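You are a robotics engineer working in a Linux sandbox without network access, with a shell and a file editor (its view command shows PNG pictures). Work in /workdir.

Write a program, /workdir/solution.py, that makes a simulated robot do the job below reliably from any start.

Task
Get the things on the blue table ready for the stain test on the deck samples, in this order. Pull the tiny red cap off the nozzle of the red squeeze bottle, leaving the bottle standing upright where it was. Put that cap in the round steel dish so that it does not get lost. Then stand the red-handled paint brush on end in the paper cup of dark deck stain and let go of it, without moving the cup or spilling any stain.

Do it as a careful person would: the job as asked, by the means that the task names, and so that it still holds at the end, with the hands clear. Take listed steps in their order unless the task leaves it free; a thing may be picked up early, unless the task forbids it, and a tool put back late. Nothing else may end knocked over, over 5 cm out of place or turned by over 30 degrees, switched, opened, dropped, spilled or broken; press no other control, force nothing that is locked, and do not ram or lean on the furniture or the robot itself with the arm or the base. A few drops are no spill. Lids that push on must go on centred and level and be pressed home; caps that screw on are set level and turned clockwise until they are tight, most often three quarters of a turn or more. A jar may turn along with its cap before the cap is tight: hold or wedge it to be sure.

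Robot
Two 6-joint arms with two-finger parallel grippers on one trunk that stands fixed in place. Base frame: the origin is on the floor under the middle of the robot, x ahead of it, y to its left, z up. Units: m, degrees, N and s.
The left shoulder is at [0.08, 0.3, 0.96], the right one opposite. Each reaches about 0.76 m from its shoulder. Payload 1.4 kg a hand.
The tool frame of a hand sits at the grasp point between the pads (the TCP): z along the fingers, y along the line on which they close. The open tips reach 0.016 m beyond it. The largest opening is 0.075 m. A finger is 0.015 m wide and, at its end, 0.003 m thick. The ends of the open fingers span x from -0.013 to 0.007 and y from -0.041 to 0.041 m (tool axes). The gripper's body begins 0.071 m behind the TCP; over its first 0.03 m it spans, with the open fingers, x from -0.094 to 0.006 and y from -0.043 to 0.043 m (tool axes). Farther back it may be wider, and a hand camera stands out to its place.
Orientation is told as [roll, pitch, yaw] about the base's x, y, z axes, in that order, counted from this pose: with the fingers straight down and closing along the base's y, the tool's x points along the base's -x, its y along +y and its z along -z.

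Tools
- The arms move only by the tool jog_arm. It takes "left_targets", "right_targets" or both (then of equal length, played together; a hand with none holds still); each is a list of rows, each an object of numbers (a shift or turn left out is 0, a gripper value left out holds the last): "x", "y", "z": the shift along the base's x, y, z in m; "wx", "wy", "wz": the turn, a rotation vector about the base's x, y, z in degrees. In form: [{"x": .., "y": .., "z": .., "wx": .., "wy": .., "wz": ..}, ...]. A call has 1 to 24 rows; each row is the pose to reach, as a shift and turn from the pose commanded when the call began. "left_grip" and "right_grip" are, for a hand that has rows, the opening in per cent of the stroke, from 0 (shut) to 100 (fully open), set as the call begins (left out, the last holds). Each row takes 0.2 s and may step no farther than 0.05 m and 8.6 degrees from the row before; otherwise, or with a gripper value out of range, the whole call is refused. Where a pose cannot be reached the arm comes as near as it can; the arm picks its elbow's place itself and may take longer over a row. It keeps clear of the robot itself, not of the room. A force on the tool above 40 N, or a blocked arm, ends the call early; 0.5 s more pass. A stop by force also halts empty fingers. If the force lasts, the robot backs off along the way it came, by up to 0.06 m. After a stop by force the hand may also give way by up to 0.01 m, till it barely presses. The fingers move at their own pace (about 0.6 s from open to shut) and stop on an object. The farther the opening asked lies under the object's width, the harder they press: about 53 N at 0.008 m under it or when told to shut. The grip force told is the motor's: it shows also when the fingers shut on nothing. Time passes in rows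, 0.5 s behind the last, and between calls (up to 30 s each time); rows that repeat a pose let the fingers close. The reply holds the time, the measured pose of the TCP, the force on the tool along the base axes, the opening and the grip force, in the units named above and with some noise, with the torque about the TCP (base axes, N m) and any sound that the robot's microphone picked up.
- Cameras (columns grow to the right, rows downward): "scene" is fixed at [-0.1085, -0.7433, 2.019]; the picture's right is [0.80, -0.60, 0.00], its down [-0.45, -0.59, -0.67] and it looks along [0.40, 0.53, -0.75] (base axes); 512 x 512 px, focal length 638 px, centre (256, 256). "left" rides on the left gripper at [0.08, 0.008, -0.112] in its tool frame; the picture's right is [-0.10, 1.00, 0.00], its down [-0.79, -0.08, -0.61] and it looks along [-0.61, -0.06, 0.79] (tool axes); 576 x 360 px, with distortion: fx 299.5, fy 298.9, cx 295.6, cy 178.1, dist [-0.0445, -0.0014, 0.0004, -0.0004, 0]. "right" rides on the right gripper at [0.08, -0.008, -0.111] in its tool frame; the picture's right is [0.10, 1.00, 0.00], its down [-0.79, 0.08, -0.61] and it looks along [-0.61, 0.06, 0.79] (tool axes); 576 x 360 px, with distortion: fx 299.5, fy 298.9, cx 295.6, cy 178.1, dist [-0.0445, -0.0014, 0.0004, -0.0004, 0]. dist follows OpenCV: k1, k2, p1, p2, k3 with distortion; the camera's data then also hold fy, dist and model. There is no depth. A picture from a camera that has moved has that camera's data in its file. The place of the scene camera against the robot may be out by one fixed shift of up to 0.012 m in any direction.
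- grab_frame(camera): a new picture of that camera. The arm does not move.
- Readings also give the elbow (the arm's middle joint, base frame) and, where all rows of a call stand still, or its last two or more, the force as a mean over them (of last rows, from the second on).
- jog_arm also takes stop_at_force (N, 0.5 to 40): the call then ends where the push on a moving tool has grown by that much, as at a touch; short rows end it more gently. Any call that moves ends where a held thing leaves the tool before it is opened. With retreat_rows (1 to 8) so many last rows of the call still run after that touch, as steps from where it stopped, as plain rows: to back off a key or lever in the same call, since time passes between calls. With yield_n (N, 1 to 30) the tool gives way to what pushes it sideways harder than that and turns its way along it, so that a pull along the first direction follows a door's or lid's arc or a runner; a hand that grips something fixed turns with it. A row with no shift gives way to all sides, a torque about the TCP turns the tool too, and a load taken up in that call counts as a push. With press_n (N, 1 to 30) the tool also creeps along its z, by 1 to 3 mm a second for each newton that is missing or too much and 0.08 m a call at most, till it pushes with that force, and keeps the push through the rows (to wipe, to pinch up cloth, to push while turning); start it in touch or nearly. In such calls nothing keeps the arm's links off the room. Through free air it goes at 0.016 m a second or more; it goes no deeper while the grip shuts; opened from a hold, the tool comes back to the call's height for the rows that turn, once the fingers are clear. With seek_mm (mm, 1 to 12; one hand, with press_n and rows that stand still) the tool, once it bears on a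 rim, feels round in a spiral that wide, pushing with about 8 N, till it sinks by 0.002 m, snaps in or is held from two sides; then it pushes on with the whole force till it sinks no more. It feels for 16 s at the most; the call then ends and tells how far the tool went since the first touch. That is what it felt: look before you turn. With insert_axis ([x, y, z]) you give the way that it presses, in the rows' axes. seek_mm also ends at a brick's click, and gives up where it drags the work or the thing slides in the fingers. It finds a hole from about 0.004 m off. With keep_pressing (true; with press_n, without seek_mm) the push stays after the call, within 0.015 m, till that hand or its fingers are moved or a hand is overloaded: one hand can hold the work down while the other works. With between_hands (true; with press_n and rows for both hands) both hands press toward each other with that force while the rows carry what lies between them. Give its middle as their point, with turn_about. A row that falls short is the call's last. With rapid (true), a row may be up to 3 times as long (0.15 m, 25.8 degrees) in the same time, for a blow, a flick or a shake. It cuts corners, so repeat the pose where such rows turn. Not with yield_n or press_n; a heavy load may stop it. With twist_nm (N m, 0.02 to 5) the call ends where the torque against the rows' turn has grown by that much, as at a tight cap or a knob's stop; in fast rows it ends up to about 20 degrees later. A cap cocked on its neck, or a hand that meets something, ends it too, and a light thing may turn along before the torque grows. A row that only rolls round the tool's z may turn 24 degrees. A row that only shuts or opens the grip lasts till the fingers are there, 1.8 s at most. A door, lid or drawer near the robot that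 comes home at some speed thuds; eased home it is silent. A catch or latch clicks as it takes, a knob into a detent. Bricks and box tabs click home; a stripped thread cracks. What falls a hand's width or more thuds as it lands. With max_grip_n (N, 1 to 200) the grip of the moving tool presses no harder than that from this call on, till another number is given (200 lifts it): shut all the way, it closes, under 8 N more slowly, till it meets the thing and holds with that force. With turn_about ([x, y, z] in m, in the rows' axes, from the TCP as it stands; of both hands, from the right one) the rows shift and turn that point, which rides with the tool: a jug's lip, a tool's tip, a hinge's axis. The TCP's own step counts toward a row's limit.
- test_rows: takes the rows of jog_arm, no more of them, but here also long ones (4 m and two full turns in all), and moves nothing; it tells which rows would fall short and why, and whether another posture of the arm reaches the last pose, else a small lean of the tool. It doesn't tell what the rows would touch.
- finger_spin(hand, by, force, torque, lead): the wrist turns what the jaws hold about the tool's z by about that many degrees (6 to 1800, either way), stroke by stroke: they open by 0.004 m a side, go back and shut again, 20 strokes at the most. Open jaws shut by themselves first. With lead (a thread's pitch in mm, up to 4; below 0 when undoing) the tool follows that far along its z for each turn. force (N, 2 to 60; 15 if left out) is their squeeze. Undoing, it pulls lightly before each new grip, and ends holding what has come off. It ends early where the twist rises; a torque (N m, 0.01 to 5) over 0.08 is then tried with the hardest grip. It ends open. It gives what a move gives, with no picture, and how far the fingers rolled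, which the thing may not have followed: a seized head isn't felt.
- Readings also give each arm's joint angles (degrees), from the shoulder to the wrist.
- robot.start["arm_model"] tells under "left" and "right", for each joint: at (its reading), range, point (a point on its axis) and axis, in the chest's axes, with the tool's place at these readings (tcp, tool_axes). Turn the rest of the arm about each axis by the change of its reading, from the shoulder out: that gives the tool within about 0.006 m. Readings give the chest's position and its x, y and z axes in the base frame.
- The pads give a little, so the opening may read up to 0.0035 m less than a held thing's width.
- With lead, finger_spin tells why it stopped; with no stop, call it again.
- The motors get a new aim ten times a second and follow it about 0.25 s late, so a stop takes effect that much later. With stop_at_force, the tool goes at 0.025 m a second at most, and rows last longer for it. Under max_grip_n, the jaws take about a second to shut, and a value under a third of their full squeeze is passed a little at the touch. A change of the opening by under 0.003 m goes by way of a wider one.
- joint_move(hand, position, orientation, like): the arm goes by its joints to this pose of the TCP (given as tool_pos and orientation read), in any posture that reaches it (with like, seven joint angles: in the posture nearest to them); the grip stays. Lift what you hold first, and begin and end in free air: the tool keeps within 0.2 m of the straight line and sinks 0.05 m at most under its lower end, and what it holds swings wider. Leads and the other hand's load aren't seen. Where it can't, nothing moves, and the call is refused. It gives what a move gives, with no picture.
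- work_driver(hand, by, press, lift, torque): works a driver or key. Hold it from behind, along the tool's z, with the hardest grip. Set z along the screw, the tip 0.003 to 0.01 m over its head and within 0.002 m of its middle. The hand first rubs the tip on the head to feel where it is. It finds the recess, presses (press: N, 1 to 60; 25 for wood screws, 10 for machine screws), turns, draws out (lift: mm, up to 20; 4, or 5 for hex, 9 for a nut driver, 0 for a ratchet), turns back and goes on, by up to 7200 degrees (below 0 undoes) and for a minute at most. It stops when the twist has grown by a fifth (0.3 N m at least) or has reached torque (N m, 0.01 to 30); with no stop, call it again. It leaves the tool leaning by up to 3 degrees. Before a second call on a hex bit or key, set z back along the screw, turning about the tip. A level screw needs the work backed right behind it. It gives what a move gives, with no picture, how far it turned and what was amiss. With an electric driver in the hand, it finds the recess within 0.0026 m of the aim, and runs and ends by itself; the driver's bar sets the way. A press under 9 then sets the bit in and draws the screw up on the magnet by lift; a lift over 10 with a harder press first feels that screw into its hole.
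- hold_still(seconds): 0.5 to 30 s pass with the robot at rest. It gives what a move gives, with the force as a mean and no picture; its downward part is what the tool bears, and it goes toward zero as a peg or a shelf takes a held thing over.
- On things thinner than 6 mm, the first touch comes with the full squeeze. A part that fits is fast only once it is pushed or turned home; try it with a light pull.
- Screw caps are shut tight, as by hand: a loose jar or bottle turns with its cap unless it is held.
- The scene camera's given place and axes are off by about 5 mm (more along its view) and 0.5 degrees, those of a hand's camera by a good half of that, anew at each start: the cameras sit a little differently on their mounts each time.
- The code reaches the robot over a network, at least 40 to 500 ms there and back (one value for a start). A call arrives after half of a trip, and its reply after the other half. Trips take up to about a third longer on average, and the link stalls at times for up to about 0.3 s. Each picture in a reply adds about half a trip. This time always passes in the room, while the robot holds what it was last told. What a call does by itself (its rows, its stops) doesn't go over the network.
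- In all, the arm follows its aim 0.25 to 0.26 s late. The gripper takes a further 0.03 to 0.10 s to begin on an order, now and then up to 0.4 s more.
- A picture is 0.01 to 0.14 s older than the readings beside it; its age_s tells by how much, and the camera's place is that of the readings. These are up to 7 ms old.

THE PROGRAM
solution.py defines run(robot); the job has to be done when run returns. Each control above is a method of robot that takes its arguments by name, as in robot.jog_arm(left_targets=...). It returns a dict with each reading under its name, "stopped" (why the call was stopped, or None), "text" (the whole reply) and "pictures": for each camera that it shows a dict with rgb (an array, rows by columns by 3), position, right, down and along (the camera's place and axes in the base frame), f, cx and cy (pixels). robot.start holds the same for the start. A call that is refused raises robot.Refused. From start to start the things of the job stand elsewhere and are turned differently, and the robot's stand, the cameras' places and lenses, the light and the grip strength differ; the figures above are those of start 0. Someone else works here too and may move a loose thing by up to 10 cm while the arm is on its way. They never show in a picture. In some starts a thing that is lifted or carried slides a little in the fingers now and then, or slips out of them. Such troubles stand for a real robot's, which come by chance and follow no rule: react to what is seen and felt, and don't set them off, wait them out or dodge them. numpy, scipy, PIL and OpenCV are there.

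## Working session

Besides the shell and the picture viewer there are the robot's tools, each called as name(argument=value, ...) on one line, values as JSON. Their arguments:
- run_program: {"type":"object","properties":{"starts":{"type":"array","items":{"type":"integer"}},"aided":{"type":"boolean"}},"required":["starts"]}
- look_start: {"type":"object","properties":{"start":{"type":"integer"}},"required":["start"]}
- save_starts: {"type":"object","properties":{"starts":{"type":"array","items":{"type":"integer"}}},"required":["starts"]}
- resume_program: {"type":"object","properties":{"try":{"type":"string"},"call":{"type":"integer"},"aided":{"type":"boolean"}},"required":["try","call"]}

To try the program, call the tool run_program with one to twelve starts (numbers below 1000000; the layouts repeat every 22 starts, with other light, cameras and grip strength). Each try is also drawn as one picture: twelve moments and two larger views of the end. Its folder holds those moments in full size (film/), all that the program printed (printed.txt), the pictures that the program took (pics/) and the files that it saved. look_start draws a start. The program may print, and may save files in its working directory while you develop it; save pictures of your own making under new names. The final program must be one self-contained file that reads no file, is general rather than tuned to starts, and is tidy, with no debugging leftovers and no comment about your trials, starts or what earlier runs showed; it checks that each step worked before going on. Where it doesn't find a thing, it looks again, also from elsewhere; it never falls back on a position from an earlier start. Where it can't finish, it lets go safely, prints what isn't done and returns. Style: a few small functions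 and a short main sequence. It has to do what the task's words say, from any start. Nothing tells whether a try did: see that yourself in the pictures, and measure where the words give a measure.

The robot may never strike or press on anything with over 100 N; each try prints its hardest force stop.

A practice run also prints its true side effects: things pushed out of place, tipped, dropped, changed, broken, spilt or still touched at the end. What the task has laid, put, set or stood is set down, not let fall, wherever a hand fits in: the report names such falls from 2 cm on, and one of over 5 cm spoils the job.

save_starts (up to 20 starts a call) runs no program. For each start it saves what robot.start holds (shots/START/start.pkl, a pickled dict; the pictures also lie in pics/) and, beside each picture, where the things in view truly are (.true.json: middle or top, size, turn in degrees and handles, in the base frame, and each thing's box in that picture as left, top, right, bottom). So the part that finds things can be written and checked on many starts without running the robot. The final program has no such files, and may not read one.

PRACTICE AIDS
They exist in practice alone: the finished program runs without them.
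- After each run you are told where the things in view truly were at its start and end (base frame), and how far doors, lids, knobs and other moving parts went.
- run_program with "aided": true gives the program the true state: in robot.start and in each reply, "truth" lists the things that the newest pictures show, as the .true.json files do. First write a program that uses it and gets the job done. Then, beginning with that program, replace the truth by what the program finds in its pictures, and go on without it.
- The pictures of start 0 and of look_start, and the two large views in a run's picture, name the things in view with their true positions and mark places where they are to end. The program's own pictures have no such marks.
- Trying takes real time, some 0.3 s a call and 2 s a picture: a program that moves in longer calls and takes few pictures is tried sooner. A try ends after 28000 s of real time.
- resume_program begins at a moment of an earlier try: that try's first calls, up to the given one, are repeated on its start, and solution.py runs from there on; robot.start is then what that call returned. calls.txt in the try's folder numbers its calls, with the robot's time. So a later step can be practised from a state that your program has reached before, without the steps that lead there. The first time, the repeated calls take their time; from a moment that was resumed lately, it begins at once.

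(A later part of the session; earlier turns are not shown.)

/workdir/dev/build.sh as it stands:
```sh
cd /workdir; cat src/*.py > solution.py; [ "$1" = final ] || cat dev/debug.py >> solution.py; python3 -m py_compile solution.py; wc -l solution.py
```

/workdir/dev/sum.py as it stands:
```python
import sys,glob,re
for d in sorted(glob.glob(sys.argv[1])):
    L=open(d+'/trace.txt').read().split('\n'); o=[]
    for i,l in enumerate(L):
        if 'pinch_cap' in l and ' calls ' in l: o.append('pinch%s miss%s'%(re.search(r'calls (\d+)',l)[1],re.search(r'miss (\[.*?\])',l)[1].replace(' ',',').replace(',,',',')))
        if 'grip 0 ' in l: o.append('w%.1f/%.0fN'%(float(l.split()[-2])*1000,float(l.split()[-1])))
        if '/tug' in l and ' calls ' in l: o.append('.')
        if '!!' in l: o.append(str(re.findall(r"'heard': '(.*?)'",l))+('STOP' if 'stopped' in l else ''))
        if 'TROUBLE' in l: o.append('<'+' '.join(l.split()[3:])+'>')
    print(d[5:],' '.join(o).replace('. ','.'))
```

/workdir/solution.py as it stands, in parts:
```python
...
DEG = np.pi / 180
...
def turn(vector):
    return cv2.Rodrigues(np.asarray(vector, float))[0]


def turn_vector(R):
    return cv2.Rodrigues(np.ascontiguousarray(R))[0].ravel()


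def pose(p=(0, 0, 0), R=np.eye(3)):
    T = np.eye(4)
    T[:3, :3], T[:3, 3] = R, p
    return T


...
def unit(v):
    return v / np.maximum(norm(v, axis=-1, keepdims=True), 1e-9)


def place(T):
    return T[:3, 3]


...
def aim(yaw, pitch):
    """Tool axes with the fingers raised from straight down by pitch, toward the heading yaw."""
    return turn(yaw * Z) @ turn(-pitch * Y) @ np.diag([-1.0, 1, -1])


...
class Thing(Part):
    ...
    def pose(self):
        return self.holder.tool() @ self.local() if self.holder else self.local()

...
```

```bash
cd /workdir && for f in dev/e8.py dev/e9.py dev/e10.py; do echo "== $f"; cat $f; done; for d in runs/02[2-9]_* runs/03[0-2]_*; do echo "== $d"; head -30 $d/printed.txt | cut -c1-170; done | head -230
```

```text
== dev/e8.py
SIDE='left'; GN=@G; STEP=@S
def rd(r):
    roll, pitch, yaw = np.array(r[SIDE+"_orientation"]) * DEG
    return pose(r[SIDE+"_tool_pos"], turn(yaw * Z) @ turn(pitch * Y) @ turn(roll * X) @ aim(0, 0))
def show(robot,k,r,T0):
    T=rd(r); g2=robot.grab_frame(camera=SIDE)
    t=[(t['centre'],t.get('tilt')) for t in g2['truth'] if t['name'][:5] in('red s','nozzl')]
    print(k,r['clock'],((place(T)-place(T0))*1000).round(1),(turn_vector(T[:3,:3]@T0[:3,:3].T)/DEG).round(1),r[SIDE+'_force'][2],r[SIDE+'_grip_width'],r[SIDE+'_grip_force'],r.get('heard',''),g2.get('heard',''),r['stopped'],t)
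def run(robot):
    r=robot.start
    T0=rd(r)
    r=robot.jog_arm(**{SIDE+'_targets':[{}]*8, SIDE+'_grip':0},max_grip_n=GN); show(robot,'grip',r,T0)
    for k in range(20):
        T=rd(r); d=place(T0)-place(T); d[2]=STEP; w=turn_vector(T0[:3,:3]@T[:3,:3].T)/DEG
        rows=[dict(zip(('x','y','z','wx','wy','wz'),(np.r_[d,w]*s).tolist())) for s in (.5,1)]
        r=robot.jog_arm(**{SIDE+'_targets':rows}); show(robot,k,r,T0)
        if place(rd(r))[2]>place(T0)[2]+.006 or r['stopped']: break
== dev/e9.py
SIDE='left'; W=@W; FF=@F
def rd(r):
    roll, pitch, yaw = np.array(r[SIDE+"_orientation"]) * DEG
    return pose(r[SIDE+"_tool_pos"], turn(yaw * Z) @ turn(pitch * Y) @ turn(roll * X) @ aim(0, 0))
def show(k,r,T0):
    T=rd(r)
    print(k,((place(T)-place(T0))*1000).round(1),(turn_vector(T[:3,:3]@T0[:3,:3].T)/DEG).round(1),r[SIDE+'_force'][2],r[SIDE+'_grip_width'],r[SIDE+'_grip_force'],r.get('heard',''),r['stopped'] or '')
def run(robot):
    r=robot.jog_arm(**{SIDE+'_targets':[{}]})
    T0=rd(r); heard=''
    r=robot.jog_arm(**{SIDE+'_targets':[{}]*4, SIDE+'_grip':W/.75},max_grip_n=200); show('grip',r,T0); T0=rd(r)
    for k in range(20):
        heard+=r.get('heard') or ''
        loose=heard.rfind('pop')>heard.rfind('snap'); risen=place(rd(r))[2]-place(T0)[2]
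        if loose and risen>.015 or not loose and risen>.005 or r['stopped']: break
        step=.012 if loose else .004
        T=rd(r); d=place(T0)-place(T); d[2]=step; w=turn_vector(T0[:3,:3]@T[:3,:3].T)/DEG
        w=w+unit(np.cross(T0[:3,2],Z))*FF*step*1000
        rows=[dict(zip(('x','y','z','wx','wy','wz'),(np.r_[d,w]*s).tolist())) for s in (.5,1)]
        r=robot.jog_arm(**{SIDE+'_targets':rows}); show(k,r,T0)
== dev/e10.py
SIDE='left'
def rd(r):
    roll, pitch, yaw = np.array(r[SIDE+"_orientation"]) * DEG
    return pose(r[SIDE+"_tool_pos"], turn(yaw * Z) @ turn(pitch * Y) @ turn(roll * X) @ aim(0, 0))
def go(robot,r,G):
    for _ in range(5):
        T=rd(r); d=place(G)-place(T); w=turn_vector(G[:3,:3]@T[:3,:3].T)/DEG
        if norm(d)<.001: break
        r=robot.jog_arm(**{SIDE+'_targets':[dict(zip(('x','y','z','wx','wy','wz'),(np.r_[d,w]*s).tolist())) for s in (.5,1)]})
    return r
def run(robot):
    r=robot.start; T0=rd(r)
    for dz in (13,11,9,7.5,6,4.5,3,1.5,0):
        r=go(robot,r,nudge(T0,dz*.001*Z)); a=place(rd(r))-place(T0)
        r=robot.jog_arm(**{SIDE+'_targets':[{}]*4, SIDE+'_grip':0},max_grip_n=200)
        g=robot.grab_frame(camera=SIDE); t=[t['centre'][2] for t in g['truth'] if t['name'][:5] in('red s','nozzl')]
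        print(dz,(a*1000).round(1),((place(rd(r))-place(T0))*1000).round(1),r[SIDE+'_grip_width'],r[SIDE+'_grip_force'],r.get('heard',''),r['stopped'] or '',t)
        if r.get('heard'): break
        r=robot.jog_arm(**{SIDE+'_targets':[{}]*3, SIDE+'_grip':40})
== runs/022_start74
grip [-0.1 -0.1  0.2] [-0.1 -0.  -0. ] 0.2 0.0075 40.6  
0 [0.  0.  0.2] [0. 0. 0.] -1.9 0.0075 40.0  
1 [0.1 0.1 0.8] [-0.  -0.  -0.1] 0.8 0.0075 40.7  
2 [ 1.  -0.3  8. ] [-0.3 -0.6 -0. ] 0.1 0.0075 40.1 pop 
3 [ 1.  -0.1 14.6] [-0.4 -1.  -0. ] -1.1 0.0075 40.3  
4 [ 0.3  0.5 26.2] [-0.6 -1.7 -0. ] -2.9 0.0075 40.3  
== runs/023_start71
grip [ 0.2  1.3 -3.5] [ 0.5  0.6 -0.1] -0.2 0.0075 42.2  
0 [-0.2 -0.5  0. ] [-0.  0.  0.] -1.0 0.0075 41.9  
1 [-0.2 -0.4  0.4] [-0.   0.   0.1] -0.9 0.0075 41.8  
2 [ 0.2 -0.8  4.3] [-0.3 -0.4 -0.4] 0.2 0.0075 41.7 pop 
3 [-0.1  0.1 11. ] [-0.6 -1.  -0. ] -3.2 0.0075 42.1  
4 [ 0.7 -0.1 26.5] [-0.9 -1.6  0.1] -2.7 0.0075 41.3  
== runs/024_start68
grip [0.  0.3 0. ] [-0.2  0.   0.1] 0.4 0.0075 41.9  
0 [0.1 0.  0. ] [-0.1 -0.1 -0.1] 0.4 0.0075 43.2  
1 [0.2 0.  0. ] [-0.  -0.1 -0.2] -2.4 0.0075 42.3  
2 [0.1 0.  0.7] [-0.1  0.  -0. ] -0.8 0.0075 42.8  
3 [1.  0.  0.6] [-0.   0.1 -0.2] -1.2 0.0075 42.8 pop 
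4 [2.1 0.1 1. ] [-0.   0.7 -0. ] -3.1 0.0075 42.2 snap 
5 [ 2.  -0.1  1.7] [0.  0.5 0.1] -0.8 0.0075 42.4  
6 [0.6 0.1 2. ] [ 0.  -0.3  0. ] 0.2 0.0075 42.2  
7 [0.8 0.  1.7] [-0.  -0.3  0.2] -1.9 0.0075 42.3  
8 [ 0.7 -0.3  2. ] [ 0.1 -0.3 -0.2] -2.3 0.0075 42.8  
9 [ 0.7 -0.4  1.6] [ 0.  -0.3  0. ] -3.5 0.0075 42.4  
10 [ 0.5 -0.2  2.5] [ 0.  -0.3  0. ] -3.0 0.0075 42.7  
11 [ 0.9 -0.1  2.4] [ 0. -0.  0.] -4.0 0.0075 42.3  
12 [1.  0.  2.3] [-0.1  0.2  0.1] -4.9 0.0075 42.4  
13 [0.9 0.8 3.1] [-0.   0.3 -0.1] -5.4 0.0075 43.4  
14 [1.  1.2 3. ] [-0.1  0.3  0.2] -4.3 0.0075 42.3  
15 [1.2 0.8 2.9] [-0.   0.3  0.2] -6.4 0.0075 42.5  
16 [1.1 0.3 3.3] [0.  0.2 0.1] -4.6 0.0075 42.6  
17 [0.9 0.5 4.2] [-0.1  0.1 -0.1] -4.9 0.0075 42.4  
18 [ 0.7 -0.1  5.8] [ 0.1 -0.2 -0.1] -5.4 0.0075 42.5  
== runs/025_start66
grip [-0.1  0.4 -0.3] [ 0.1 -0.   0.1] 0.7 0.0076 39.5  
0 [-0.1 -0.2  0.3] [ 0.1 -0.  -0.3] -0.6 0.0076 38.9  
1 [-0.3 -0.2  0.4] [-0.1 -0.1 -0.2] -0.8 0.0076 38.9  
2 [-0.1 -0.5  1.1] [-0.2 -0.1  0.2] -2.0 0.0076 39.7  
3 [ 0.5 -0.5  0.5] [0.1 0.3 0.2] -1.0 0.0076 39.7  
4 [0.1 0.3 8.7] [-0.4 -0.9  0. ] -2.2 0.0076 39.0 pop 
5 [ 0.4 -0.6 19.7] [-0.4 -1.7  0.1] -2.1 0.0076 38.7  
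== runs/026_start68
grip [0.  0.2 0.3] [-0.2 -0.1 -0. ] -0.6 0.0116 0.2  stopped in row 3 (left hand): the held thing left the tool; the commanded pose is now the measured one
== runs/027_start66
grip [ 0.2  0.3 -0.8] [0.  0.1 0.1] 0.4 0.0116 0.0 pop stopped in row 3 (left hand): the held thing left the tool; the commanded pose is now the measured one
== runs/028_start71
grip [ 0.2  1.1 -3.7] [0.5 0.6 0. ] 0.1 0.0115 0.1  stopped in row 2 (left hand): the held thing left the tool; the commanded pose is now the measured one
== runs/029_start68
13 [-0.7  0.3 12. ] [-1.   0.3 12.5] 0.0052 57.0   [1.007, 1.119]
11 [-0.6  0.5 10.9] [-0.7  0.  11.2] 0.0057 56.8   [1.006, 1.119]
9 [0.4 0.  8.1] [ 0.4 -0.5  7.5] 0.0066 56.7   [1.006, 1.119]
7.5 [0.4 0.1 6.8] [0.7 0.5 6.3] 0.0068 56.9   [1.006, 1.119]
6 [0.7 0.3 6.2] [0.7 0.1 6.1] 0.0066 57.1   [1.006, 1.119]
4.5 [ 0.3 -0.1  3. ] [ 0.3 -0.2  3. ] 0.0071 56.7   [1.006, 1.119]
3 [ 0.3 -0.3  3.2] [ 0.3 -0.3  3.2] 0.0072 57.1   [1.006, 1.119]
1.5 [-0.1 -0.6  1.3] [-0.2  0.4  1.7] 0.0077 57.4   [1.006, 1.119]
0 [-0.4  0.3  2.9] [-0.4  0.2  2.6] 0.0072 57.3   [1.007, 1.119]
== runs/030_start66
13 [-0.5 -0.1 13.2] [-0.6 -0.3 12.2] 0.0066 53.1   [1.006, 1.119]
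11 [-0.5  0.3 10.3] [-0.5  0.3 10.3] 0.0069 52.4   [1.007, 1.119]
9 [-0.3 -0.8 11.7] [-0.1 -0.8 11.5] 0.0068 53.1   [1.007, 1.119]
7.5 [0.8 0.7 9.8] [ 0.4 -0.2 10.3] 0.0072 53.0   [1.006, 1.119]
6 [0.1 0.2 4.2] [0.2 0.3 4.1] 0.0075 53.1   [1.007, 1.119]
4.5 [0.3 0.5 4.1] [0.3 0.5 4.2] 0.0077 53.3   [1.006, 1.119]
3 [0.4 0.7 3.1] [-0.1  0.1  3. ] 0.0074 53.1   [0.995, 1.119]
1.5 [0.2 0.1 2.4] [0.2 0.  2.3] 0.0072 52.6   [0.995, 1.119]
0 [ 0.   0.5 -0.1] [-0.2 -0.4 -0.6] 0.0075 53.4   [0.995, 1.119]
== runs/031_start71
13 [-0.4  0.7 13.9] [-0.5  0.6 14.5] 0.0001 40.7   [1.006, 1.119]
11 [ 0.2  1.3 13.2] [ 0.4  1.3 14. ] 0.0 43.5   [1.006, 1.119]
9 [-0.5 -0.9  5.6] [-0.2 -0.5  5.9] 0.0065 55.8   [1.006, 1.119]
7.5 [0.2 0.1 7.8] [0.  0.  7.3] 0.0062 56.3   [1.007, 1.119]
6 [-0.1 -0.3  5.4] [-0.2 -0.4  5.5] 0.0061 56.1   [1.006, 1.119]
4.5 [-0.1 -0.1  5.4] [ 0.1 -0.1  4.6] 0.0067 55.7   [1.006, 1.119]
3 [0.3 0.7 3.6] [-0.3 -0.4  3.6] 0.0066 55.8   [1.006, 1.119]
1.5 [0.3 0.2 2. ] [0.3 0.3 1.9] 0.0072 56.2   [1.007, 1.119]
0 [ 0.   0.4 -2. ] [-0.3  0.8 -2.8] 0.0072 55.7   [1.006, 1.119]
== runs/032_start74
13 [ 0.2 -0.4 11.3] [ 0.  -0.5 11.6] 0.0059 55.1   [1.007, 1.119]
11 [ 0.  -0.3 11.3] [ 0.2 -0.3 12.5] 0.0055 55.1 pop  [1.006, 1.119]
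```

```bash
cd /workdir && python3 - <<'E'
import pickle,glob,collections
c=collections.Counter()
for d in sorted(glob.glob('runs/0*/log.pkl')):
    try: L=pickle.load(open(d,'rb'))
    except Exception as e: continue
    for name,k,r in L:
        if r.get('heard'): c[name,r['heard']]+=1
print(c)
L=pickle.load(open('runs/033_start84/log.pkl','rb'))
print([ (n,list(r.keys()),r['text'][:300]) for n,k,r in L if n=='grab_frame'][0])
E
python3 dev/sum.py 'runs/021_*' | cut -c1-500
```

```text
021_start66 w7.9/30N ..['pop'] .['snap'] ..<the cap did not come off> w7.9/13N ...['pop'] ...<the brush has been moved> w23.2/53N w24.2/53N
021_start67 w7.8/9N .['pop'] ...<the brush has been moved> w25.7/55N
021_start68 w7.6/37N ...['pop'] .['snap'] ..<the cap did not come off> w7.5/45N ..............['pop'] .w23.8/57N
021_start69 w7.2/33N .['pop'] ...w24.0/51N
021_start70 w7.4/37N .['pop'] ...<the brush has been moved> w23.8/57N
021_start71 w7.7/34N ................<the cap did not come off> w7.4/44N .['pop'] ...w23.3/56N
021_start72 ['pop'] w7.8/13N ...w24.2/60N
021_start73 ['pop'] w7.9/10N ..w24.2/50N
021_start74 ['pop'] w7.5/36N ['snap'] ..<the cap did not come off> ['pop'] w7.4/38N ['snap'] ..<the cap did not come off> w8.2/6N ..['pop'] ...w23.4/55N []STOP <the brush slipped out of the fingers> w23.5/55N w23.8/55N
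021_start76 w7.0/35N ....['pop'] ..w24.2/54N
021_start77 w8.2/12N .['pop'] ..<the brush has been moved> w23.5/58N
021_start78 w7.1/38N .['pop'] ...<the brush has been moved> w23.8/57NTraceback (most recent call last):
  File "<stdin>", line 6, in <module>
ValueError: not enough values to unpack (expected 3, got 2)
```

```bash
cd /workdir && cat > dev/e11.py <<'E'
ROCK=@R
def run(robot):
    r=robot.start
    SIDE='left' if r['left_grip_width']<.02 else 'right'
    def rd(r):
        roll, pitch, yaw = np.array(r[SIDE+"_orientation"]) * DEG
        return pose(r[SIDE+"_tool_pos"], turn(yaw * Z) @ turn(pitch * Y) @ turn(roll * X) @ aim(0, 0))
    def show(k,r,T0):
        T=rd(r); g=robot.grab_frame(camera=SIDE); t=[t['centre'] for t in g['truth'] if t['name'][:5] in('red s','nozzl')]
        print(k,((place(T)-place(T0))*1000).round(1),(turn_vector(T0[:3,:3].T@T[:3,:3])/DEG).round(1),r[SIDE+'_force'][2],r[SIDE+'_grip_width'],r.get('heard',''),g.get('heard',''),r['stopped'] or '',t)
    T0=rd(r); heard='snap'
    for k in range(20):
        heard+=r.get('heard') or ''
        loose=heard.rfind('pop')>heard.rfind('snap'); risen=place(rd(r))[2]-place(T0)[2]
        if loose and risen>.015 or not loose and risen>.005 or r.get('stopped'): break
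        step=.012 if loose else .004
        T=rd(r); d=place(T0)-place(T); d[2]=step; w=turn_vector(T0[:3,:3]@T[:3,:3].T)/DEG
        w=w+unit(np.cross(T0[:3,2],Z))*.12*step*1000
        rows=[np.r_[d,w]*s for s in (.5,1)]
        if not loose:
            rk=np.r_[0,0,0,T0[:3,2]*ROCK]; rows=[rows[1]*.5,rows[1]+rk,rows[1]+rk,rows[1]-rk,rows[1]-rk,rows[1]]
        r=robot.jog_arm(**{SIDE+'_targets':[dict(zip(('x','y','z','wx','wy','wz'),x.tolist())) for x in rows]}); show(k,r,T0)
E
cat src/a*.py dev/e11.py | sed 's/@R/2.0/' > solution.py; python3 - <<'E'
import pickle,glob,collections
c=collections.Counter()
for d in sorted(glob.glob('runs/0*/log.pkl')):
    try:
        L=pickle.load(open(d,'rb'))
        for name,k,r in L:
            if r.get('heard'): c[name,r['heard']]+=1
    except Exception as e: continue
print(c)
L=pickle.load(open('runs/033_start84/log.pkl','rb'))
print([ (n,list(r.keys()),r['text'][:300]) for n,k,r in L if n=='grab_frame'][0])
E
```

```text
Counter({('jog_arm', 'pop'): 34, ('jog_arm', 'snap'): 8, ('jog_arm', 'thud'): 2, ('jog_arm', 'pop, thud'): 1})
('grab_frame', ['stopped', 'text', 'taken', 'pictures'], 'taken')
```

resume_program(try="033_start84", call=42, aided=true)

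```text
start 84: the program ran to its end; ended at 98 s after 18 calls; force stops 0; side effects: ketchup/cap is still touched; picture: runs/034_start84/film.png
truly, at the start (base frame, m): red squeeze bottle middle [0.659, 0.111, 1.006], turned -74.0 degrees; nozzle cap middle [0.659, 0.111, 1.119], turned -74.0 degrees; steel parts dish middle [0.364, 0.124, 0.921], turned 97.0 degrees; paint brush middle [0.426, -0.161, 0.908], turned -163.0 degrees; stain cup top [0.641, -0.239, 0.905], turned 68.0 degrees
truly, at the end (base frame, m): red squeeze bottle middle [0.658, 0.112, 1.015], turned -78.0 degrees; nozzle cap middle [0.662, 0.112, 1.127], turned -79.0 degrees; steel parts dish middle [0.364, 0.124, 0.921], turned 97.0 degrees; paint brush middle [0.426, -0.161, 0.908], turned -163.0 degrees; red can cap middle [0.808, 0.062, 1.082], turned -165.0 degrees; spray paint can middle [0.808, 0.062, 0.991], turned -165.0 degrees; drill clutch ring middle [0.917, 0.156, 1.108], turned to 210.0 degrees (shut 0.0, open 330.0); drill chuck middle [0.909, 0.195, 1.108], turned to 0.0 degrees (shut 0.0, open 360.0); cordless drill middle [0.926, 0.112, 1.044], turned -78.0 degrees; black battery pack middle [0.923, 0.129, 0.925], turned -78.0 degrees; cup of deck stain middle [0.641, -0.239, 0.956], turned 68.0 degrees; plastic deck sample middle [0.877, -0.212, 0.988], turned -89.0 degrees
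truly, parts that move: drill clutch ring turns from 0 (shut) to 330 (open) degrees: 210 at the start, 210 to 210 on the way, 210 at the end; drill chuck turns from 0 (shut) to 360 (open) degrees: 0 at the start, 0 to 0 on the way, 0 at the end; drill direction switch slides from 0 (shut) to 6 (open) mm: 0 at the start, 0 to 0 on the way, 0 at the end
0 [0.5 2.  0.5] [-0.2  0.3 -0.1] -5.0 0.0066    [[0.659, 0.113, 1.007], [0.66, 0.113, 1.119]]
1 [0.5 0.7 0.6] [-0.1  0.2  0.1] -2.8 0.0067    [[0.659, 0.113, 1.007], [0.66, 0.113, 1.12]]
2 [0.4 0.2 0.9] [-0.   0.2  0. ] -4.1 0.0067    [[0.658, 0.114, 1.007], [0.66, 0.113, 1.12]]
3 [ 0.1 -0.2  1.1] [-0.1  0.1 -0.2] -4.4 0.0067    [[0.657, 0.112, 1.007], [0.66, 0.113, 1.12]]
4 [ 0.  -0.5  1.4] [0.  0.1 0.3] -4.2 0.0067    [[0.657, 0.113, 1.007], [0.66, 0.113, 1.12]]
5 [ 0.4 -0.2  1.8] [-0.1  0.  -0.4] -5.1 0.0067    [[0.656, 0.112, 1.007], [0.66, 0.113, 1.12]]
6 [0.3 0.2 2.9] [ 0.2 -0.1  0.1] -3.2 0.0067    [[0.657, 0.112, 1.008], [0.66, 0.112, 1.121]]
7 [0.5 0.1 4.4] [ 0.2 -0.3  0.1] -6.4 0.0067    [[0.656, 0.112, 1.01], [0.661, 0.112, 1.123]]
8 [ 1.3 -0.5  9.4] [-0.3 -0.7 -0. ] -5.0 0.0067    [[0.657, 0.112, 1.015], [0.662, 0.112, 1.127]]
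```

resume_program(try="033_start80", call=40, aided=true)

```text
start 80: the program ran to its end; ended at 91 s after 22 calls; force stops 0; side effects: ketchup/cap is still touched; picture: runs/035_start80/film.png
truly, at the start (base frame, m): red squeeze bottle middle [0.652, -0.12, 1.006], turned 26.0 degrees; nozzle cap middle [0.652, -0.12, 1.119], turned 26.0 degrees; steel parts dish middle [0.417, 0.129, 0.921], turned -141.0 degrees; paint brush middle [0.512, -0.285, 0.908], turned 24.0 degrees; cup of deck stain middle [0.582, -0.429, 0.956], turned -145.0 degrees
truly, at the end (base frame, m): red squeeze bottle middle [0.64, -0.12, 1.007], turned 27.0 degrees; nozzle cap middle [0.655, -0.12, 1.168], turned 27.0 degrees; steel parts dish middle [0.417, 0.129, 0.921], turned -141.0 degrees; paint brush middle [0.512, -0.285, 0.908], turned 24.0 degrees; red can cap middle [0.808, 0.012, 1.082], turned -165.0 degrees; spray paint can middle [0.808, 0.012, 0.991], turned -165.0 degrees; plastic deck sample middle [0.877, -0.262, 0.988], turned -89.0 degrees; drill direction switch middle [0.922, 0.069, 1.073], slid to 0.0 (shut 0.0, open 0.006); cordless drill middle [0.926, 0.062, 1.044], turned -78.0 degrees; drill clutch ring middle [0.917, 0.106, 1.108], turned to 210.0 degrees (shut 0.0, open 330.0); drill trigger middle [0.92, 0.091, 1.051], slid to -0.0 (shut 0.0, open 0.008); drill chuck middle [0.909, 0.145, 1.108], turned to 0.0 degrees (shut 0.0, open 360.0); cup of deck stain middle [0.582, -0.429, 0.956], turned -145.0 degrees; black battery pack middle [0.923, 0.079, 0.925], turned -78.0 degrees; pine plank middle [0.882, -0.417, 0.957], turned -90.0 degrees
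truly, parts that move: drill direction switch slides from 0 (shut) to 6 (open) mm: 0 at the start, 0 to 0 on the way, 0 at the end; drill clutch ring turns from 0 (shut) to 330 (open) degrees: 210 at the start, 210 to 210 on the way, 210 at the end; drill trigger slides from 0 (shut) to 8 (open) mm: -0 at the start, -0 to -0 on the way, -0 at the end; drill chuck turns from 0 (shut) to 360 (open) degrees: 0 at the start, 0 to 0 on the way, 0 at the end
0 [0.  0.2 0. ] [-0.2  0.3 -0.4] -3.8 0.0073    [[0.652, -0.12, 1.007], [0.652, -0.12, 1.119]]
1 [-0.4 -0.2  0.7] [ 0.1  0.3 -0.1] 0.3 0.0073    [[0.652, -0.121, 1.007], [0.652, -0.121, 1.119]]
2 [ 0.1 -0.7  0.6] [ 0.1  0.3 -0.2] -3.1 0.0073    [[0.651, -0.122, 1.007], [0.653, -0.121, 1.119]]
3 [0.  0.5 1.2] [-0.1  0.2  0.2] -1.8 0.0072    [[0.651, -0.121, 1.007], [0.652, -0.121, 1.12]]
4 [0.1 0.2 1.6] [-0.1  0.1 -0.2] -1.1 0.0072    [[0.651, -0.123, 1.007], [0.653, -0.121, 1.12]]
5 [-0.4  1.1  1.9] [0.  0.1 0. ] -5.3 0.0072    [[0.65, -0.121, 1.007], [0.652, -0.12, 1.12]]
6 [ 0.7 -1.3  1.6] [0.1 0.2 0.1] -1.5 0.0073    [[0.649, -0.122, 1.007], [0.653, -0.121, 1.12]]
7 [0.4 0.1 2.1] [ 0.   0.1 -0.1] -4.5 0.0073    [[0.649, -0.122, 1.008], [0.653, -0.121, 1.12]]
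8 [ 0.6 -0.1  2.2] [0. 0. 0.] -2.0 0.0073    [[0.647, -0.122, 1.008], [0.653, -0.121, 1.12]]
9 [0.4 0.5 3.9] [-0.  -0.3  0. ] -4.5 0.0073    [[0.647, -0.123, 1.009], [0.653, -0.12, 1.122]]
10 [ 1.4  0.7 47.8] [-0.5 -7.4 -0.1] -2.5 0.0073 pop   [[0.639, -0.12, 1.007], [0.655, -0.12, 1.167]]
```

```bash
cd /workdir && sh dev/build.sh; cat dev/play.py; grep -n "dip_brush\|TROUBLE\|pick_brush\|survey \[" runs/033_start88/trace.txt | cut -c1-330 | head -90
```

```text
1191 solution.py
exec(open('/workdir/dev/load.py').read())
np.set_printoptions(precision=1)
class Rb:
    def __init__(s): s.start=start(0)
a=Arm(Rb(),'left'); rng=np.random.default_rng(0)
B=np.array([.25,.65,.5,.5,.25,.2])*DEG
def err(q,T,w):
    fr=a.frames(q); now=fr[-1]@a.rest_tool; p,ax=a.joints(fr)
    return np.r_[np.cross(ax,place(now)-p).T,w*ax.T],np.r_[place(T)-place(now),w*turn_vector(T[:3,:3]@now[:3,:3].T)]
goals={'cap110':pose([.79,.3,1.12],aim(0,110*DEG)),'cap90':pose([.66,.15,1.12],aim(-.25,90*DEG)),'low':pose([.45,.1,.92],aim(-.4,10*DEG))}
for name,T in goals.items():
  q0=a.ik(T)
  for lam,w,gain,N in ((0,.2,1,4),(0,.2,1,10),(.1,.2,1,10),(.1,.1,1,10),(.15,.1,1,10),(.15,.1,1.4,10),(.1,.05,1,10),(.07,.1,1,10),(.15,.2,1.4,10)):
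    out=[]
    for t in range(150):
        q=q0+rng.normal(size=6)*B*.8; c=q+B*rng.choice([-1,1,0],6); n=0
        while n<N:
            J,e=err(q,T,w); dq=J.T@np.linalg.solve(J@J.T+(lam**2+1e-9)*np.eye(6),e)
            if norm((J@dq)[:3])<.0015 and n: break
            c=c+dq*gain; b=B*rng.uniform(.7,1.2,6); q=np.where(abs(c-q)>B,c-np.sign(c-q)*b,q); n+=1
        J,e=err(q,T,1); out.append([n,*np.abs(e[:3])*1000,norm(e[3:])/DEG])
    out=np.array(out); print(name,lam,w,gain,N,'mean',out.mean(0),'p97',np.percentile(out,97,axis=0))
7:19 survey ['bottle', 'dish', 'cup', 'brush'] [[0.99, 1.0, 1.0, 0.92], [0.87, 0.9, 0.73, 0.98], [0.69, 1.0, 0.75, 0.98], [1.0, 0.76, 0.75, 0.99], [0.97, 0.98, 0.8, 0.94], [0.15, 0.5, 0.8, 0.94], [0.71, 1.0, 0.79, 0.93]] d [[-11.4, -18.7, 0.0], [-3.2, -13.0, 0.0], [-13.9, -13.0, 0.0], [-9.5, -10.4, 0.0]] [ 0.2 -1.2  0.6 -1.4 -0.
46:60 stand_brush/fetch_brush/pick_brush/reach_down right grip 0.06 0.0601 0.1
47:64 stand_brush/fetch_brush/pick_brush/reach_down/watch/locate ['brush'] [[1.0], [0.92]] d [[-0.9, 0.2, 0.0]] [-0.1  1.2 -0.9  0.2  1.5 -1.4]
48:66 stand_brush/fetch_brush/pick_brush/reach_down right calls 2 miss [ 2.1  0.7 -0.1] [-0.3 -0.   0.3] F [0.0, 0.2, 1.3] t 112.0 w 0.0601
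49:68 stand_brush/fetch_brush/pick_brush/reach_down/watch/locate ['brush'] [[0.96], [0.76]] d [[0.5, -0.2, 0.0]] [-0.3  1.2 -1.1  0.2  1.  -1.4]
50:69 stand_brush/fetch_brush/pick_brush/reach_down right calls 1 miss [-1.2  1.5 -0.8] [0.2 0.1 0.1] F [-0.3, 0.3, 1.7] t 114.0 w 0.0601
51:71 stand_brush/fetch_brush/pick_brush/reach_down/watch/locate ['brush'] [[0.94], [0.67]] d [[-0.0, 0.1, 0.0]] [-0.5  1.2 -1.2  0.2  0.3 -1.4]
52:72 stand_brush/fetch_brush/pick_brush/reach_down right calls 1 miss [ 0.6 -0.9  1.4] [0.3 0.3 0.1] F [-0.5, 0.9, 1.5] t 116.0 w 0.0601
53:73 stand_brush/fetch_brush/pick_brush right grip 0 0.0242 53.1
54:75 stand_brush/dip_brush/refresh/locate ['bottle'] [[1.0]] d [[-0.0, -0.0, 0.0]]
55:75 stand_brush/dip_brush/refresh/locate ['dish'] [[0.69]] d [[0.1, -0.2, 0.0]]
56:75 stand_brush/dip_brush/refresh/locate ['cup'] [[1.0]] d [[0.0, 0.0, 0.0]]
57:81 stand_brush/dip_brush/watch/locate ['cup'] [[0.61], [0.91]] d [[0.0, -0.3, 0.0]] [ 0.3 -1.1  1.  -1.4 -0.5 -2.2]
58:82 stand_brush/dip_brush/locate ['brush'] [[0.59], [0.4], [0.86]] d [[-0.6, 6.2, 3.6]] [ 0.1  1.2 -1.6 -0.2  0.2 -1.4] (array([ 1.8, -0.9, -3.1]), array([ 0. ,  1.2, -0.4]))
59:85 stand_brush/dip_brush right calls 3 miss [ 0.1 -0.4 -1.5] [0.2 0.1 0.2] F [1.5, 0.1, -2.1] t 143.3 w 0.0242
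60:87 stand_brush/dip_brush/watch/locate ['cup'] [[0.71], [0.91]] d [[-0.7, -0.2, 0.0]] [ 0.3 -1.1  1.1 -1.3 -0.6 -2.1]
61:88 stand_brush/dip_brush/locate ['brush'] [[0.76], [0.37], [0.88]] d [[0.5, 0.6, -2.2]] [ 0.2  1.4 -1.6 -0.3  0.3 -1.4] (array([ 1.9, -0.8, -3.9]), array([ 2.7,  1.3, -0.1]))
62:91 stand_brush/dip_brush right calls 3 miss [-0.8 -0.2  1.2] [ 0.  -0.4 -0. ] F [-1.5, -0.1, -2.8] t 148.7 w 0.0242
63:93 stand_brush/dip_brush/watch/locate ['cup'] [[0.66], [0.68]] d [[1.0, 0.1, 0.0]] [ 0.2 -1.9  1.1 -0.8 -0.6 -2. ]
64:94 stand_brush/dip_brush/locate ['brush'] [[0.67], [0.24], [0.91]] d [[0.0, 1.3, 8.7]] [ 0.3  0.9 -1.9 -0.2  0.4 -1.7] (array([ 0.4, -0.7, -2.4]), array([ 3.6,  1.3, -0. ]))
65:96 stand_brush/dip_brush right calls 2 miss [-0.4  0.4  0.2] [-0.1 -0.1  0.3] F [-2.2, -0.2, 0.1] t 153.8 w 0.0242
66:98 stand_brush/dip_brush/watch/locate ['cup'] [[0.64], [0.56]] d [[-0.1, -0.0, 0.0]] [ 0.2 -2.2  1.2 -0.4 -0.6 -1.9]
67:99 stand_brush/dip_brush/locate ['brush'] [[0.7], [0.24], [0.92]] d [[-1.2, -1.1, 0.2]] [ 0.2  0.5 -1.7  0.1  0.4 -1.9] (array([ 0.2, -0.5, -1.8]), array([3.3, 1.2, 0. ]))
68:105 stand_brush/dip_brush right calls 6 miss [0.8 0.5 4.1] [ 0.3 -1.2  0. ] F [-0.4, -0.5, 3.6] t 161.6 w 0.0243
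69:107 stand_brush/dip_brush/watch/locate ['cup'] [[0.74], [0.57]] d [[0.7, 0.1, 0.0]] [ 0.2 -2.7  1.2 -0.1 -0.5 -1.9]
70:108 stand_brush/dip_brush/locate ['brush'] [[0.62], [0.25], [0.45]] d [[-0.2, -1.8, 9.4]] [ 0.1 -0.  -2.1 -0.1  0.4 -2.1] (array([ 0.8, -1. , -2.8]), array([ 1.8,  1.4, -0.3]))
71:110 stand_brush/dip_brush right calls 2 miss [ 5.5 -0.5 19.1] [ 0.2 -3.9 -0. ] F [-4.8, -0.7, 4.2] t 165.9 w 0.0243
72:111 !! stand_brush/dip_brush/move/move/follow/jog {'stopped': 'stopped in row 14 (right hand): the arm was blocked; the commanded pose is now the measured one'}
73:111 TROUBLE stand_brush/dip_brush/move/move/follow/jog the right arm was stopped: stopped in row 14 (right hand): the arm was blocked; the commanded pose is now the measured one
76:116 stand_brush/dip_brush/refresh/locate ['bottle'] [[0.83]] d [[0.2, 0.1, 0.0]]
77:116 stand_brush/dip_brush/refresh/locate ['dish'] [[1.0]] d [[-0.1, 0.2, 0.0]]
78:116 stand_brush/dip_brush/refresh/locate ['cup'] [[0.76]] d [[3.8, 0.1, 0.0]]
79:121 stand_brush/dip_brush/watch/locate ['cup'] [[0.69], [0.85]] d [[0.4, -0.1, 0.0]] [ 0.3 -2.5  1.4  0.1 -0.4 -2.1]
80:122 stand_brush/dip_brush/locate ['brush'] [[0.71], [0.12], [0.77]] d [[-7.8, 6.6, -8.7]] [ 0.8  0.3 -1.7  0.3  0.5 -1.9] (array([  3. ,  -0.2, -21.5]), array([4.3, 7.3, 0.1]))
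81:126 stand_brush/dip_brush right calls 4 miss [-1.  -0.1  0.3] [ 0.  -0.3 -0. ] F [0.8, 0.4, -2.4] t 198.1 w 0.0242
82:128 stand_brush/dip_brush/watch/locate ['cup'] [[0.66], [0.57]] d [[2.0, 0.0, 0.0]] [ 0.3 -2.8  1.3  0.2 -0.4 -2.1]
83:129 stand_brush/dip_brush/locate ['brush'] [[0.71], [0.2], [0.86]] d [[-0.4, 2.6, 3.2]] [ 1.1  0.2 -1.9  0.3  0.6 -2.1] (array([  3.2,  -1.1, -21.5]), array([ 4.7,  7.3, -0.3]))
84:131 stand_brush/dip_brush right calls 2 miss [-1.4 -0.8  2.7] [-0.  -0.6 -0.1] F [-0.5, 0.7, 1.2] t 203.7 w 0.0242
85:133 stand_brush/dip_brush/watch/locate ['cup'] [[0.69], [0.51]] d [[-2.0, -0.0, 0.0]] [ 0.3 -2.7  1.4  0.3 -0.4 -2.1]
86:134 stand_brush/dip_brush/locate ['brush'] [[0.71], [0.23], [0.92]] d [[4.9, -7.8, 0.2]] [ 0.3  0.3 -1.7  0.5  0.8 -2.2] (array([ -1. ,  -0.4, -14.9]), array([ 3.7,  6.4, -0.2]))
87:135 stand_brush/dip_brush right calls 1 miss [ 1.  -1.9  0.2] [ 0.3 -0.2  0.3] F [-0.3, -1.3, 0.4] t 207.4 w 0.0242
88:137 stand_brush/dip_brush/watch/locate ['cup'] [[0.61], [0.52]] d [[0.4, 0.0, 0.0]] [ 0.3 -2.8  1.4  0.3 -0.4 -2.1]
89:138 stand_brush/dip_brush/locate ['brush'] [[0.7], [0.27], [0.83]] d [[0.1, -3.7, -0.4]] [-0.  -0.2 -1.   0.8  0.9 -2.4] (array([ -3.4,  -0.6, -10.7]), array([ 3.7,  5.8, -0.3]))
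90:142 stand_brush/dip_brush right calls 4 miss [1.1 0.3 6.9] [-0.1 -1.8  0.1] F [1.7, -1.0, 0.9] t 213.7 w 0.0242
91:144 stand_brush/dip_brush/watch/locate ['cup'] [[0.69], [0.67]] d [[0.1, 0.1, 0.0]] [ 0.3 -2.8  1.4  0.4 -0.4 -2.1]
92:145 stand_brush/dip_brush/locate ['brush'] [[0.61], [0.27], [0.37]] d [[-0.9, -0.6, 4.6]] [-0.1 -0.6 -1.3  0.7  0.9 -2.5] (array([ -1.6,  -1.3, -10.6]), array([ 3. ,  5.4, -0.5]))
93:148 stand_brush/dip_brush right calls 3 miss [ 4.8  0.  16.5] [ 0.1 -3.5  0.1] F [-3.2, -0.8, 7.8] t 219.1 w 0.0242
94:149 !! stand_brush/dip_brush/move/move/follow/jog {'stopped': 'stopped in row 13 (right hand): the arm was blocked; the commanded pose is now the measured one'}
95:149 TROUBLE stand_brush/dip_brush/move/move/follow/jog the right arm was stopped: stopped in row 13 (right hand): the arm was blocked; the commanded pose is now the measured one
97:153 stand_brush/dip_brush/refresh/locate ['bottle'] [[0.98]] d [[0.2, 0.2, 0.0]]
98:153 stand_brush/dip_brush/refresh/locate ['dish'] [[1.0]] d [[-0.0, 0.0, 0.0]]
99:153 stand_brush/dip_brush/refresh/locate ['cup'] [[0.74]] d [[5.2, 0.0, 0.0]]
100:158 stand_brush/dip_brush/watch/locate ['cup'] [[0.67], [0.77]] d [[-0.1, -0.0, 0.0]] [ 0.3 -2.6  1.4  0.1 -0.4 -2.2]
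101:159 stand_brush/dip_brush/locate ['brush'] [[0.5], [0.27], [0.74]] d [[-4.2, 1.9, -9.4]] [ 0.3  0.6 -1.7  0.2  1.1 -2.3] (array([  1.7,  -0.3, -31.7]), array([ 4.4, 11.5, -0.2]))
102:159 stand_brush/dip_brush/locate/find ['brush'] [[0.75]] d [[-1.7, 4.0, -0.8]] (array([ 0.7,  5.6, -3.1]), array([0.4, 1. , 0.6]))
103:159 stand_brush/dip_brush/locate ['brush'] [[0.55], [0.3], [0.31]] d [[9.4, -10.6, -3.1]] [-0.2  0.3 -1.4  0.7  1.  -3. ] (array([-4.3, -8.2,  8.3]), array([ 3. , -1.7,  0.3]))
104:162 stand_brush/dip_brush right calls 3 miss [2.5 1.  1.3] [-0.2  1.7 -0.2] F [5.5, 0.5, 0.6] t 250.9 w 0.024
105:164 stand_brush/dip_brush/watch/locate ['cup'] [[0.65], [0.59]] d [[-0.4, 0.0, 0.0]] [ 0.4 -2.   1.3 -0.5 -0.4 -2.2]
106:165 stand_brush/dip_brush/locate ['brush'] [[0.57], [0.38], [0.67]] d [[0.1, 3.2, -4.5]] [ 0.5  1.2 -1.9  0.2  1.1 -2.5] (array([ -3.3, -13.6,   2. ]), array([ 1.4, -0.7, -0.2]))
107:169 stand_brush/dip_brush right calls 4 miss [-1.2 -0.1 -0.1] [-0.  -0.2 -0.2] F [-2.7, -0.5, -0.5] t 257.3 w 0.024
108:171 stand_brush/dip_brush/watch/locate ['cup'] [[0.67], [0.59]] d [[1.0, -0.0, 0.0]] [ 0.4 -2.4  1.2 -0.4 -0.4 -2.3]
109:172 stand_brush/dip_brush/locate ['brush'] [[0.65], [0.23], [0.8]] d [[2.5, -4.7, 10.7]] [-0.   0.5 -1.6  0.3  1.2 -2.5] (array([ -9.1, -14.4,   8.4]), array([-0.7, -1.1, -0.6]))
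110:175 stand_brush/dip_brush right calls 3 miss [-0.2 -0.4 -0.6] [-0.  -0.2 -0.1] F [0.6, -0.6, 1.4] t 263.5 w 0.024
111:177 stand_brush/dip_brush/watch/locate ['cup'] [[0.63], [0.64]] d [[-1.4, 0.6, 0.0]] [ 0.4 -1.6  1.3 -0.8 -0.4 -2.3]
112:178 stand_brush/dip_brush/locate ['brush'] [[0.68], [0.45], [0.59]] d [[-3.1, 1.7, -10.1]] [ 0.2  0.7 -1.2  0.4  1.2 -2.4] (array([ -5.5, -14.6,   4.8]), array([-0.7, -0.9, -0.5]))
113:179 stand_brush/dip_brush right calls 1 miss [0.5 0.5 1.2] [0.1 0.1 0.1] F [-0.4, -2.3, 2.7] t 266.2 w 0.024
114:181 stand_brush/dip_brush/watch/locate ['cup'] [[0.67], [0.63]] d [[1.1, -0.7, 0.0]] [ 0.4 -2.3  1.1 -0.6 -0.4 -2.2]
115:182 stand_brush/dip_brush/locate ['brush'] [[0.65], [0.32], [0.31]] d [[-0.7, -1.0, 12.4]] [ 0.1 -0.1 -1.7  0.1  1.2 -2.5] (array([ -4.5, -16.2,   5.7]), array([-1.1, -1.3, -1. ]))
116:185 stand_brush/dip_brush right calls 3 miss [ 1.3 -0.1 15.6] [-0.  -3.8 -0. ] F [-5.4, -0.1, 5.6] t 271.6 w 0.024
117:186 stand_brush/dip_brush right calls 1 miss [10.   0.3 15.7] [ 0.3 -3.1 -0.1] F [-7.5, -0.3, 4.4] t 274.9 w 0.0241
118:187 stand_brush/dip_brush/let_go right grip 0.075 0.075 0.1
119:188 stand_brush/dip_brush right calls 1 miss [ -1.6  -0.7 -28.7] [-0.2  4.1 -0.4] F [6.1, 0.1, -0.3] t 278.8 w 0.075
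120:191 stand_brush/dip_brush/watch/locate ['cup'] [[0.68], [0.95]] d [[-24.8, 11.6, 0.0]] [ 0.3 -2.6  1.1 -0.4 -0.3 -2.3]
121:191 TROUBLE stand_brush/dip_brush/watch the cup has been moved
```

```bash
cd /workdir && ls runs/033_start88/pics | head -100 | tr '\n' ' '; cat dev/sheet.py; ls dev; grep -n "class Replay" -r dev | head
```

```text
000_left.json 000_left.png 000_right.json 000_right.png 000_scene.json 000_scene.png 004_scene.json 004_scene.png 006_left.json 006_left.png 007_left.json 007_left.png 010_left.json 010_left.png 012_left.json 012_left.png 016_right.json 016_right.png 017_right.json 017_right.png 020_right.json 020_right.png 022_right.json 022_right.png 025_scene.json 025_scene.png 029_left.json 029_left.png 030_scene.json 030_scene.png 033_left.json 033_left.png 034_scene.json 034_scene.png 036_left.json 036_left.png 037_scene.json 037_scene.png 040_left.json 040_left.png 041_scene.json 041_scene.png 053_left.json 053_left.png 054_scene.json 054_scene.png 055_scene.json 055_scene.png 057_left.json 057_left.png 058_scene.json 058_scene.png 065_left.json 065_left.png 066_scene.json 066_scene.png 068_scene.json 068_scene.png 073_right.json 073_right.png 074_scene.json 074_scene.png 077_right.json 077_right.png 078_scene.json 078_scene.png 080_right.json 080_right.png 081_scene.json 081_scene.png 085_scene.json 085_scene.png 092_left.json 092_left.png 093_scene.json 093_scene.png 094_right.json 094_right.png 098_left.json 098_left.png 099_scene.json 099_scene.png 100_right.json 100_right.png 104_left.json 104_left.png 105_scene.json 105_scene.png 106_right.json 106_right.png 109_left.json 109_left.png 110_scene.json 110_scene.png 111_right.json 111_right.png 118_left.json 118_left.png 119_scene.json 119_scene.png import sys,glob,cv2,numpy as np
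# sheet.py out cols scale files...
out,cols,sc=sys.argv[1],int(sys.argv[2]),float(sys.argv[3]); ims=[]
for f in sys.argv[4:]:
    im=cv2.imread(f); im=cv2.resize(im,None,fx=sc,fy=sc,interpolation=cv2.INTER_AREA if sc<1 else cv2.INTER_CUBIC)
    cv2.putText(im,f.split('/')[-1][:-4],(3,14),0,.5,(0,255,255),1); ims.append(im)
H=max(i.shape[0] for i in ims);W=max(i.shape[1] for i in ims)
rows=[]
for k in range(0,len(ims),cols):
    b=ims[k:k+cols]; h=max(i.shape[0] for i in b); r=np.zeros((h,W*cols,3),np.uint8)
    for j,i in enumerate(b): r[:i.shape[0],j*W:j*W+i.shape[1]]=i
    rows.append(r)
cv2.imwrite(out,np.vstack(rows))
band.py
build.sh
cam.py
debug.py
e1.py
e10.py
e11.py
e2.py
e3.py
e4.py
e5.py
e6.py
e7.py
e8.py
e9.py
ed.py
exp_lib.py
hand.pkl
kin.py
load.py
ls.py
m0.jpg
m1.jpg
m2.jpg
m3.jpg
m4.jpg
mk.sh
play.py
s.jpg
s.png
sheet.py
steps.py
sum.py
t1.py
t10.py
t11.py
t12.py
t13.py
t14.py
t15.py
t2.py
t3.py
t4.py
t5.py
t6.py
t7.py
t8.py
t9.py
tplan.py
```

```bash
cd /workdir && grep -ln "Replay" dev/*.py; P=runs/033_start88/pics; python3 dev/sheet.py dev/s.jpg 3 1 $P/092_left.png $P/104_left.png $P/118_left.png $P/094_right.png $P/106_right.png $P/120_right.png $P/093_scene.png $P/105_scene.png $P/119_scene.png
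```

```text
dev/debug.py
```

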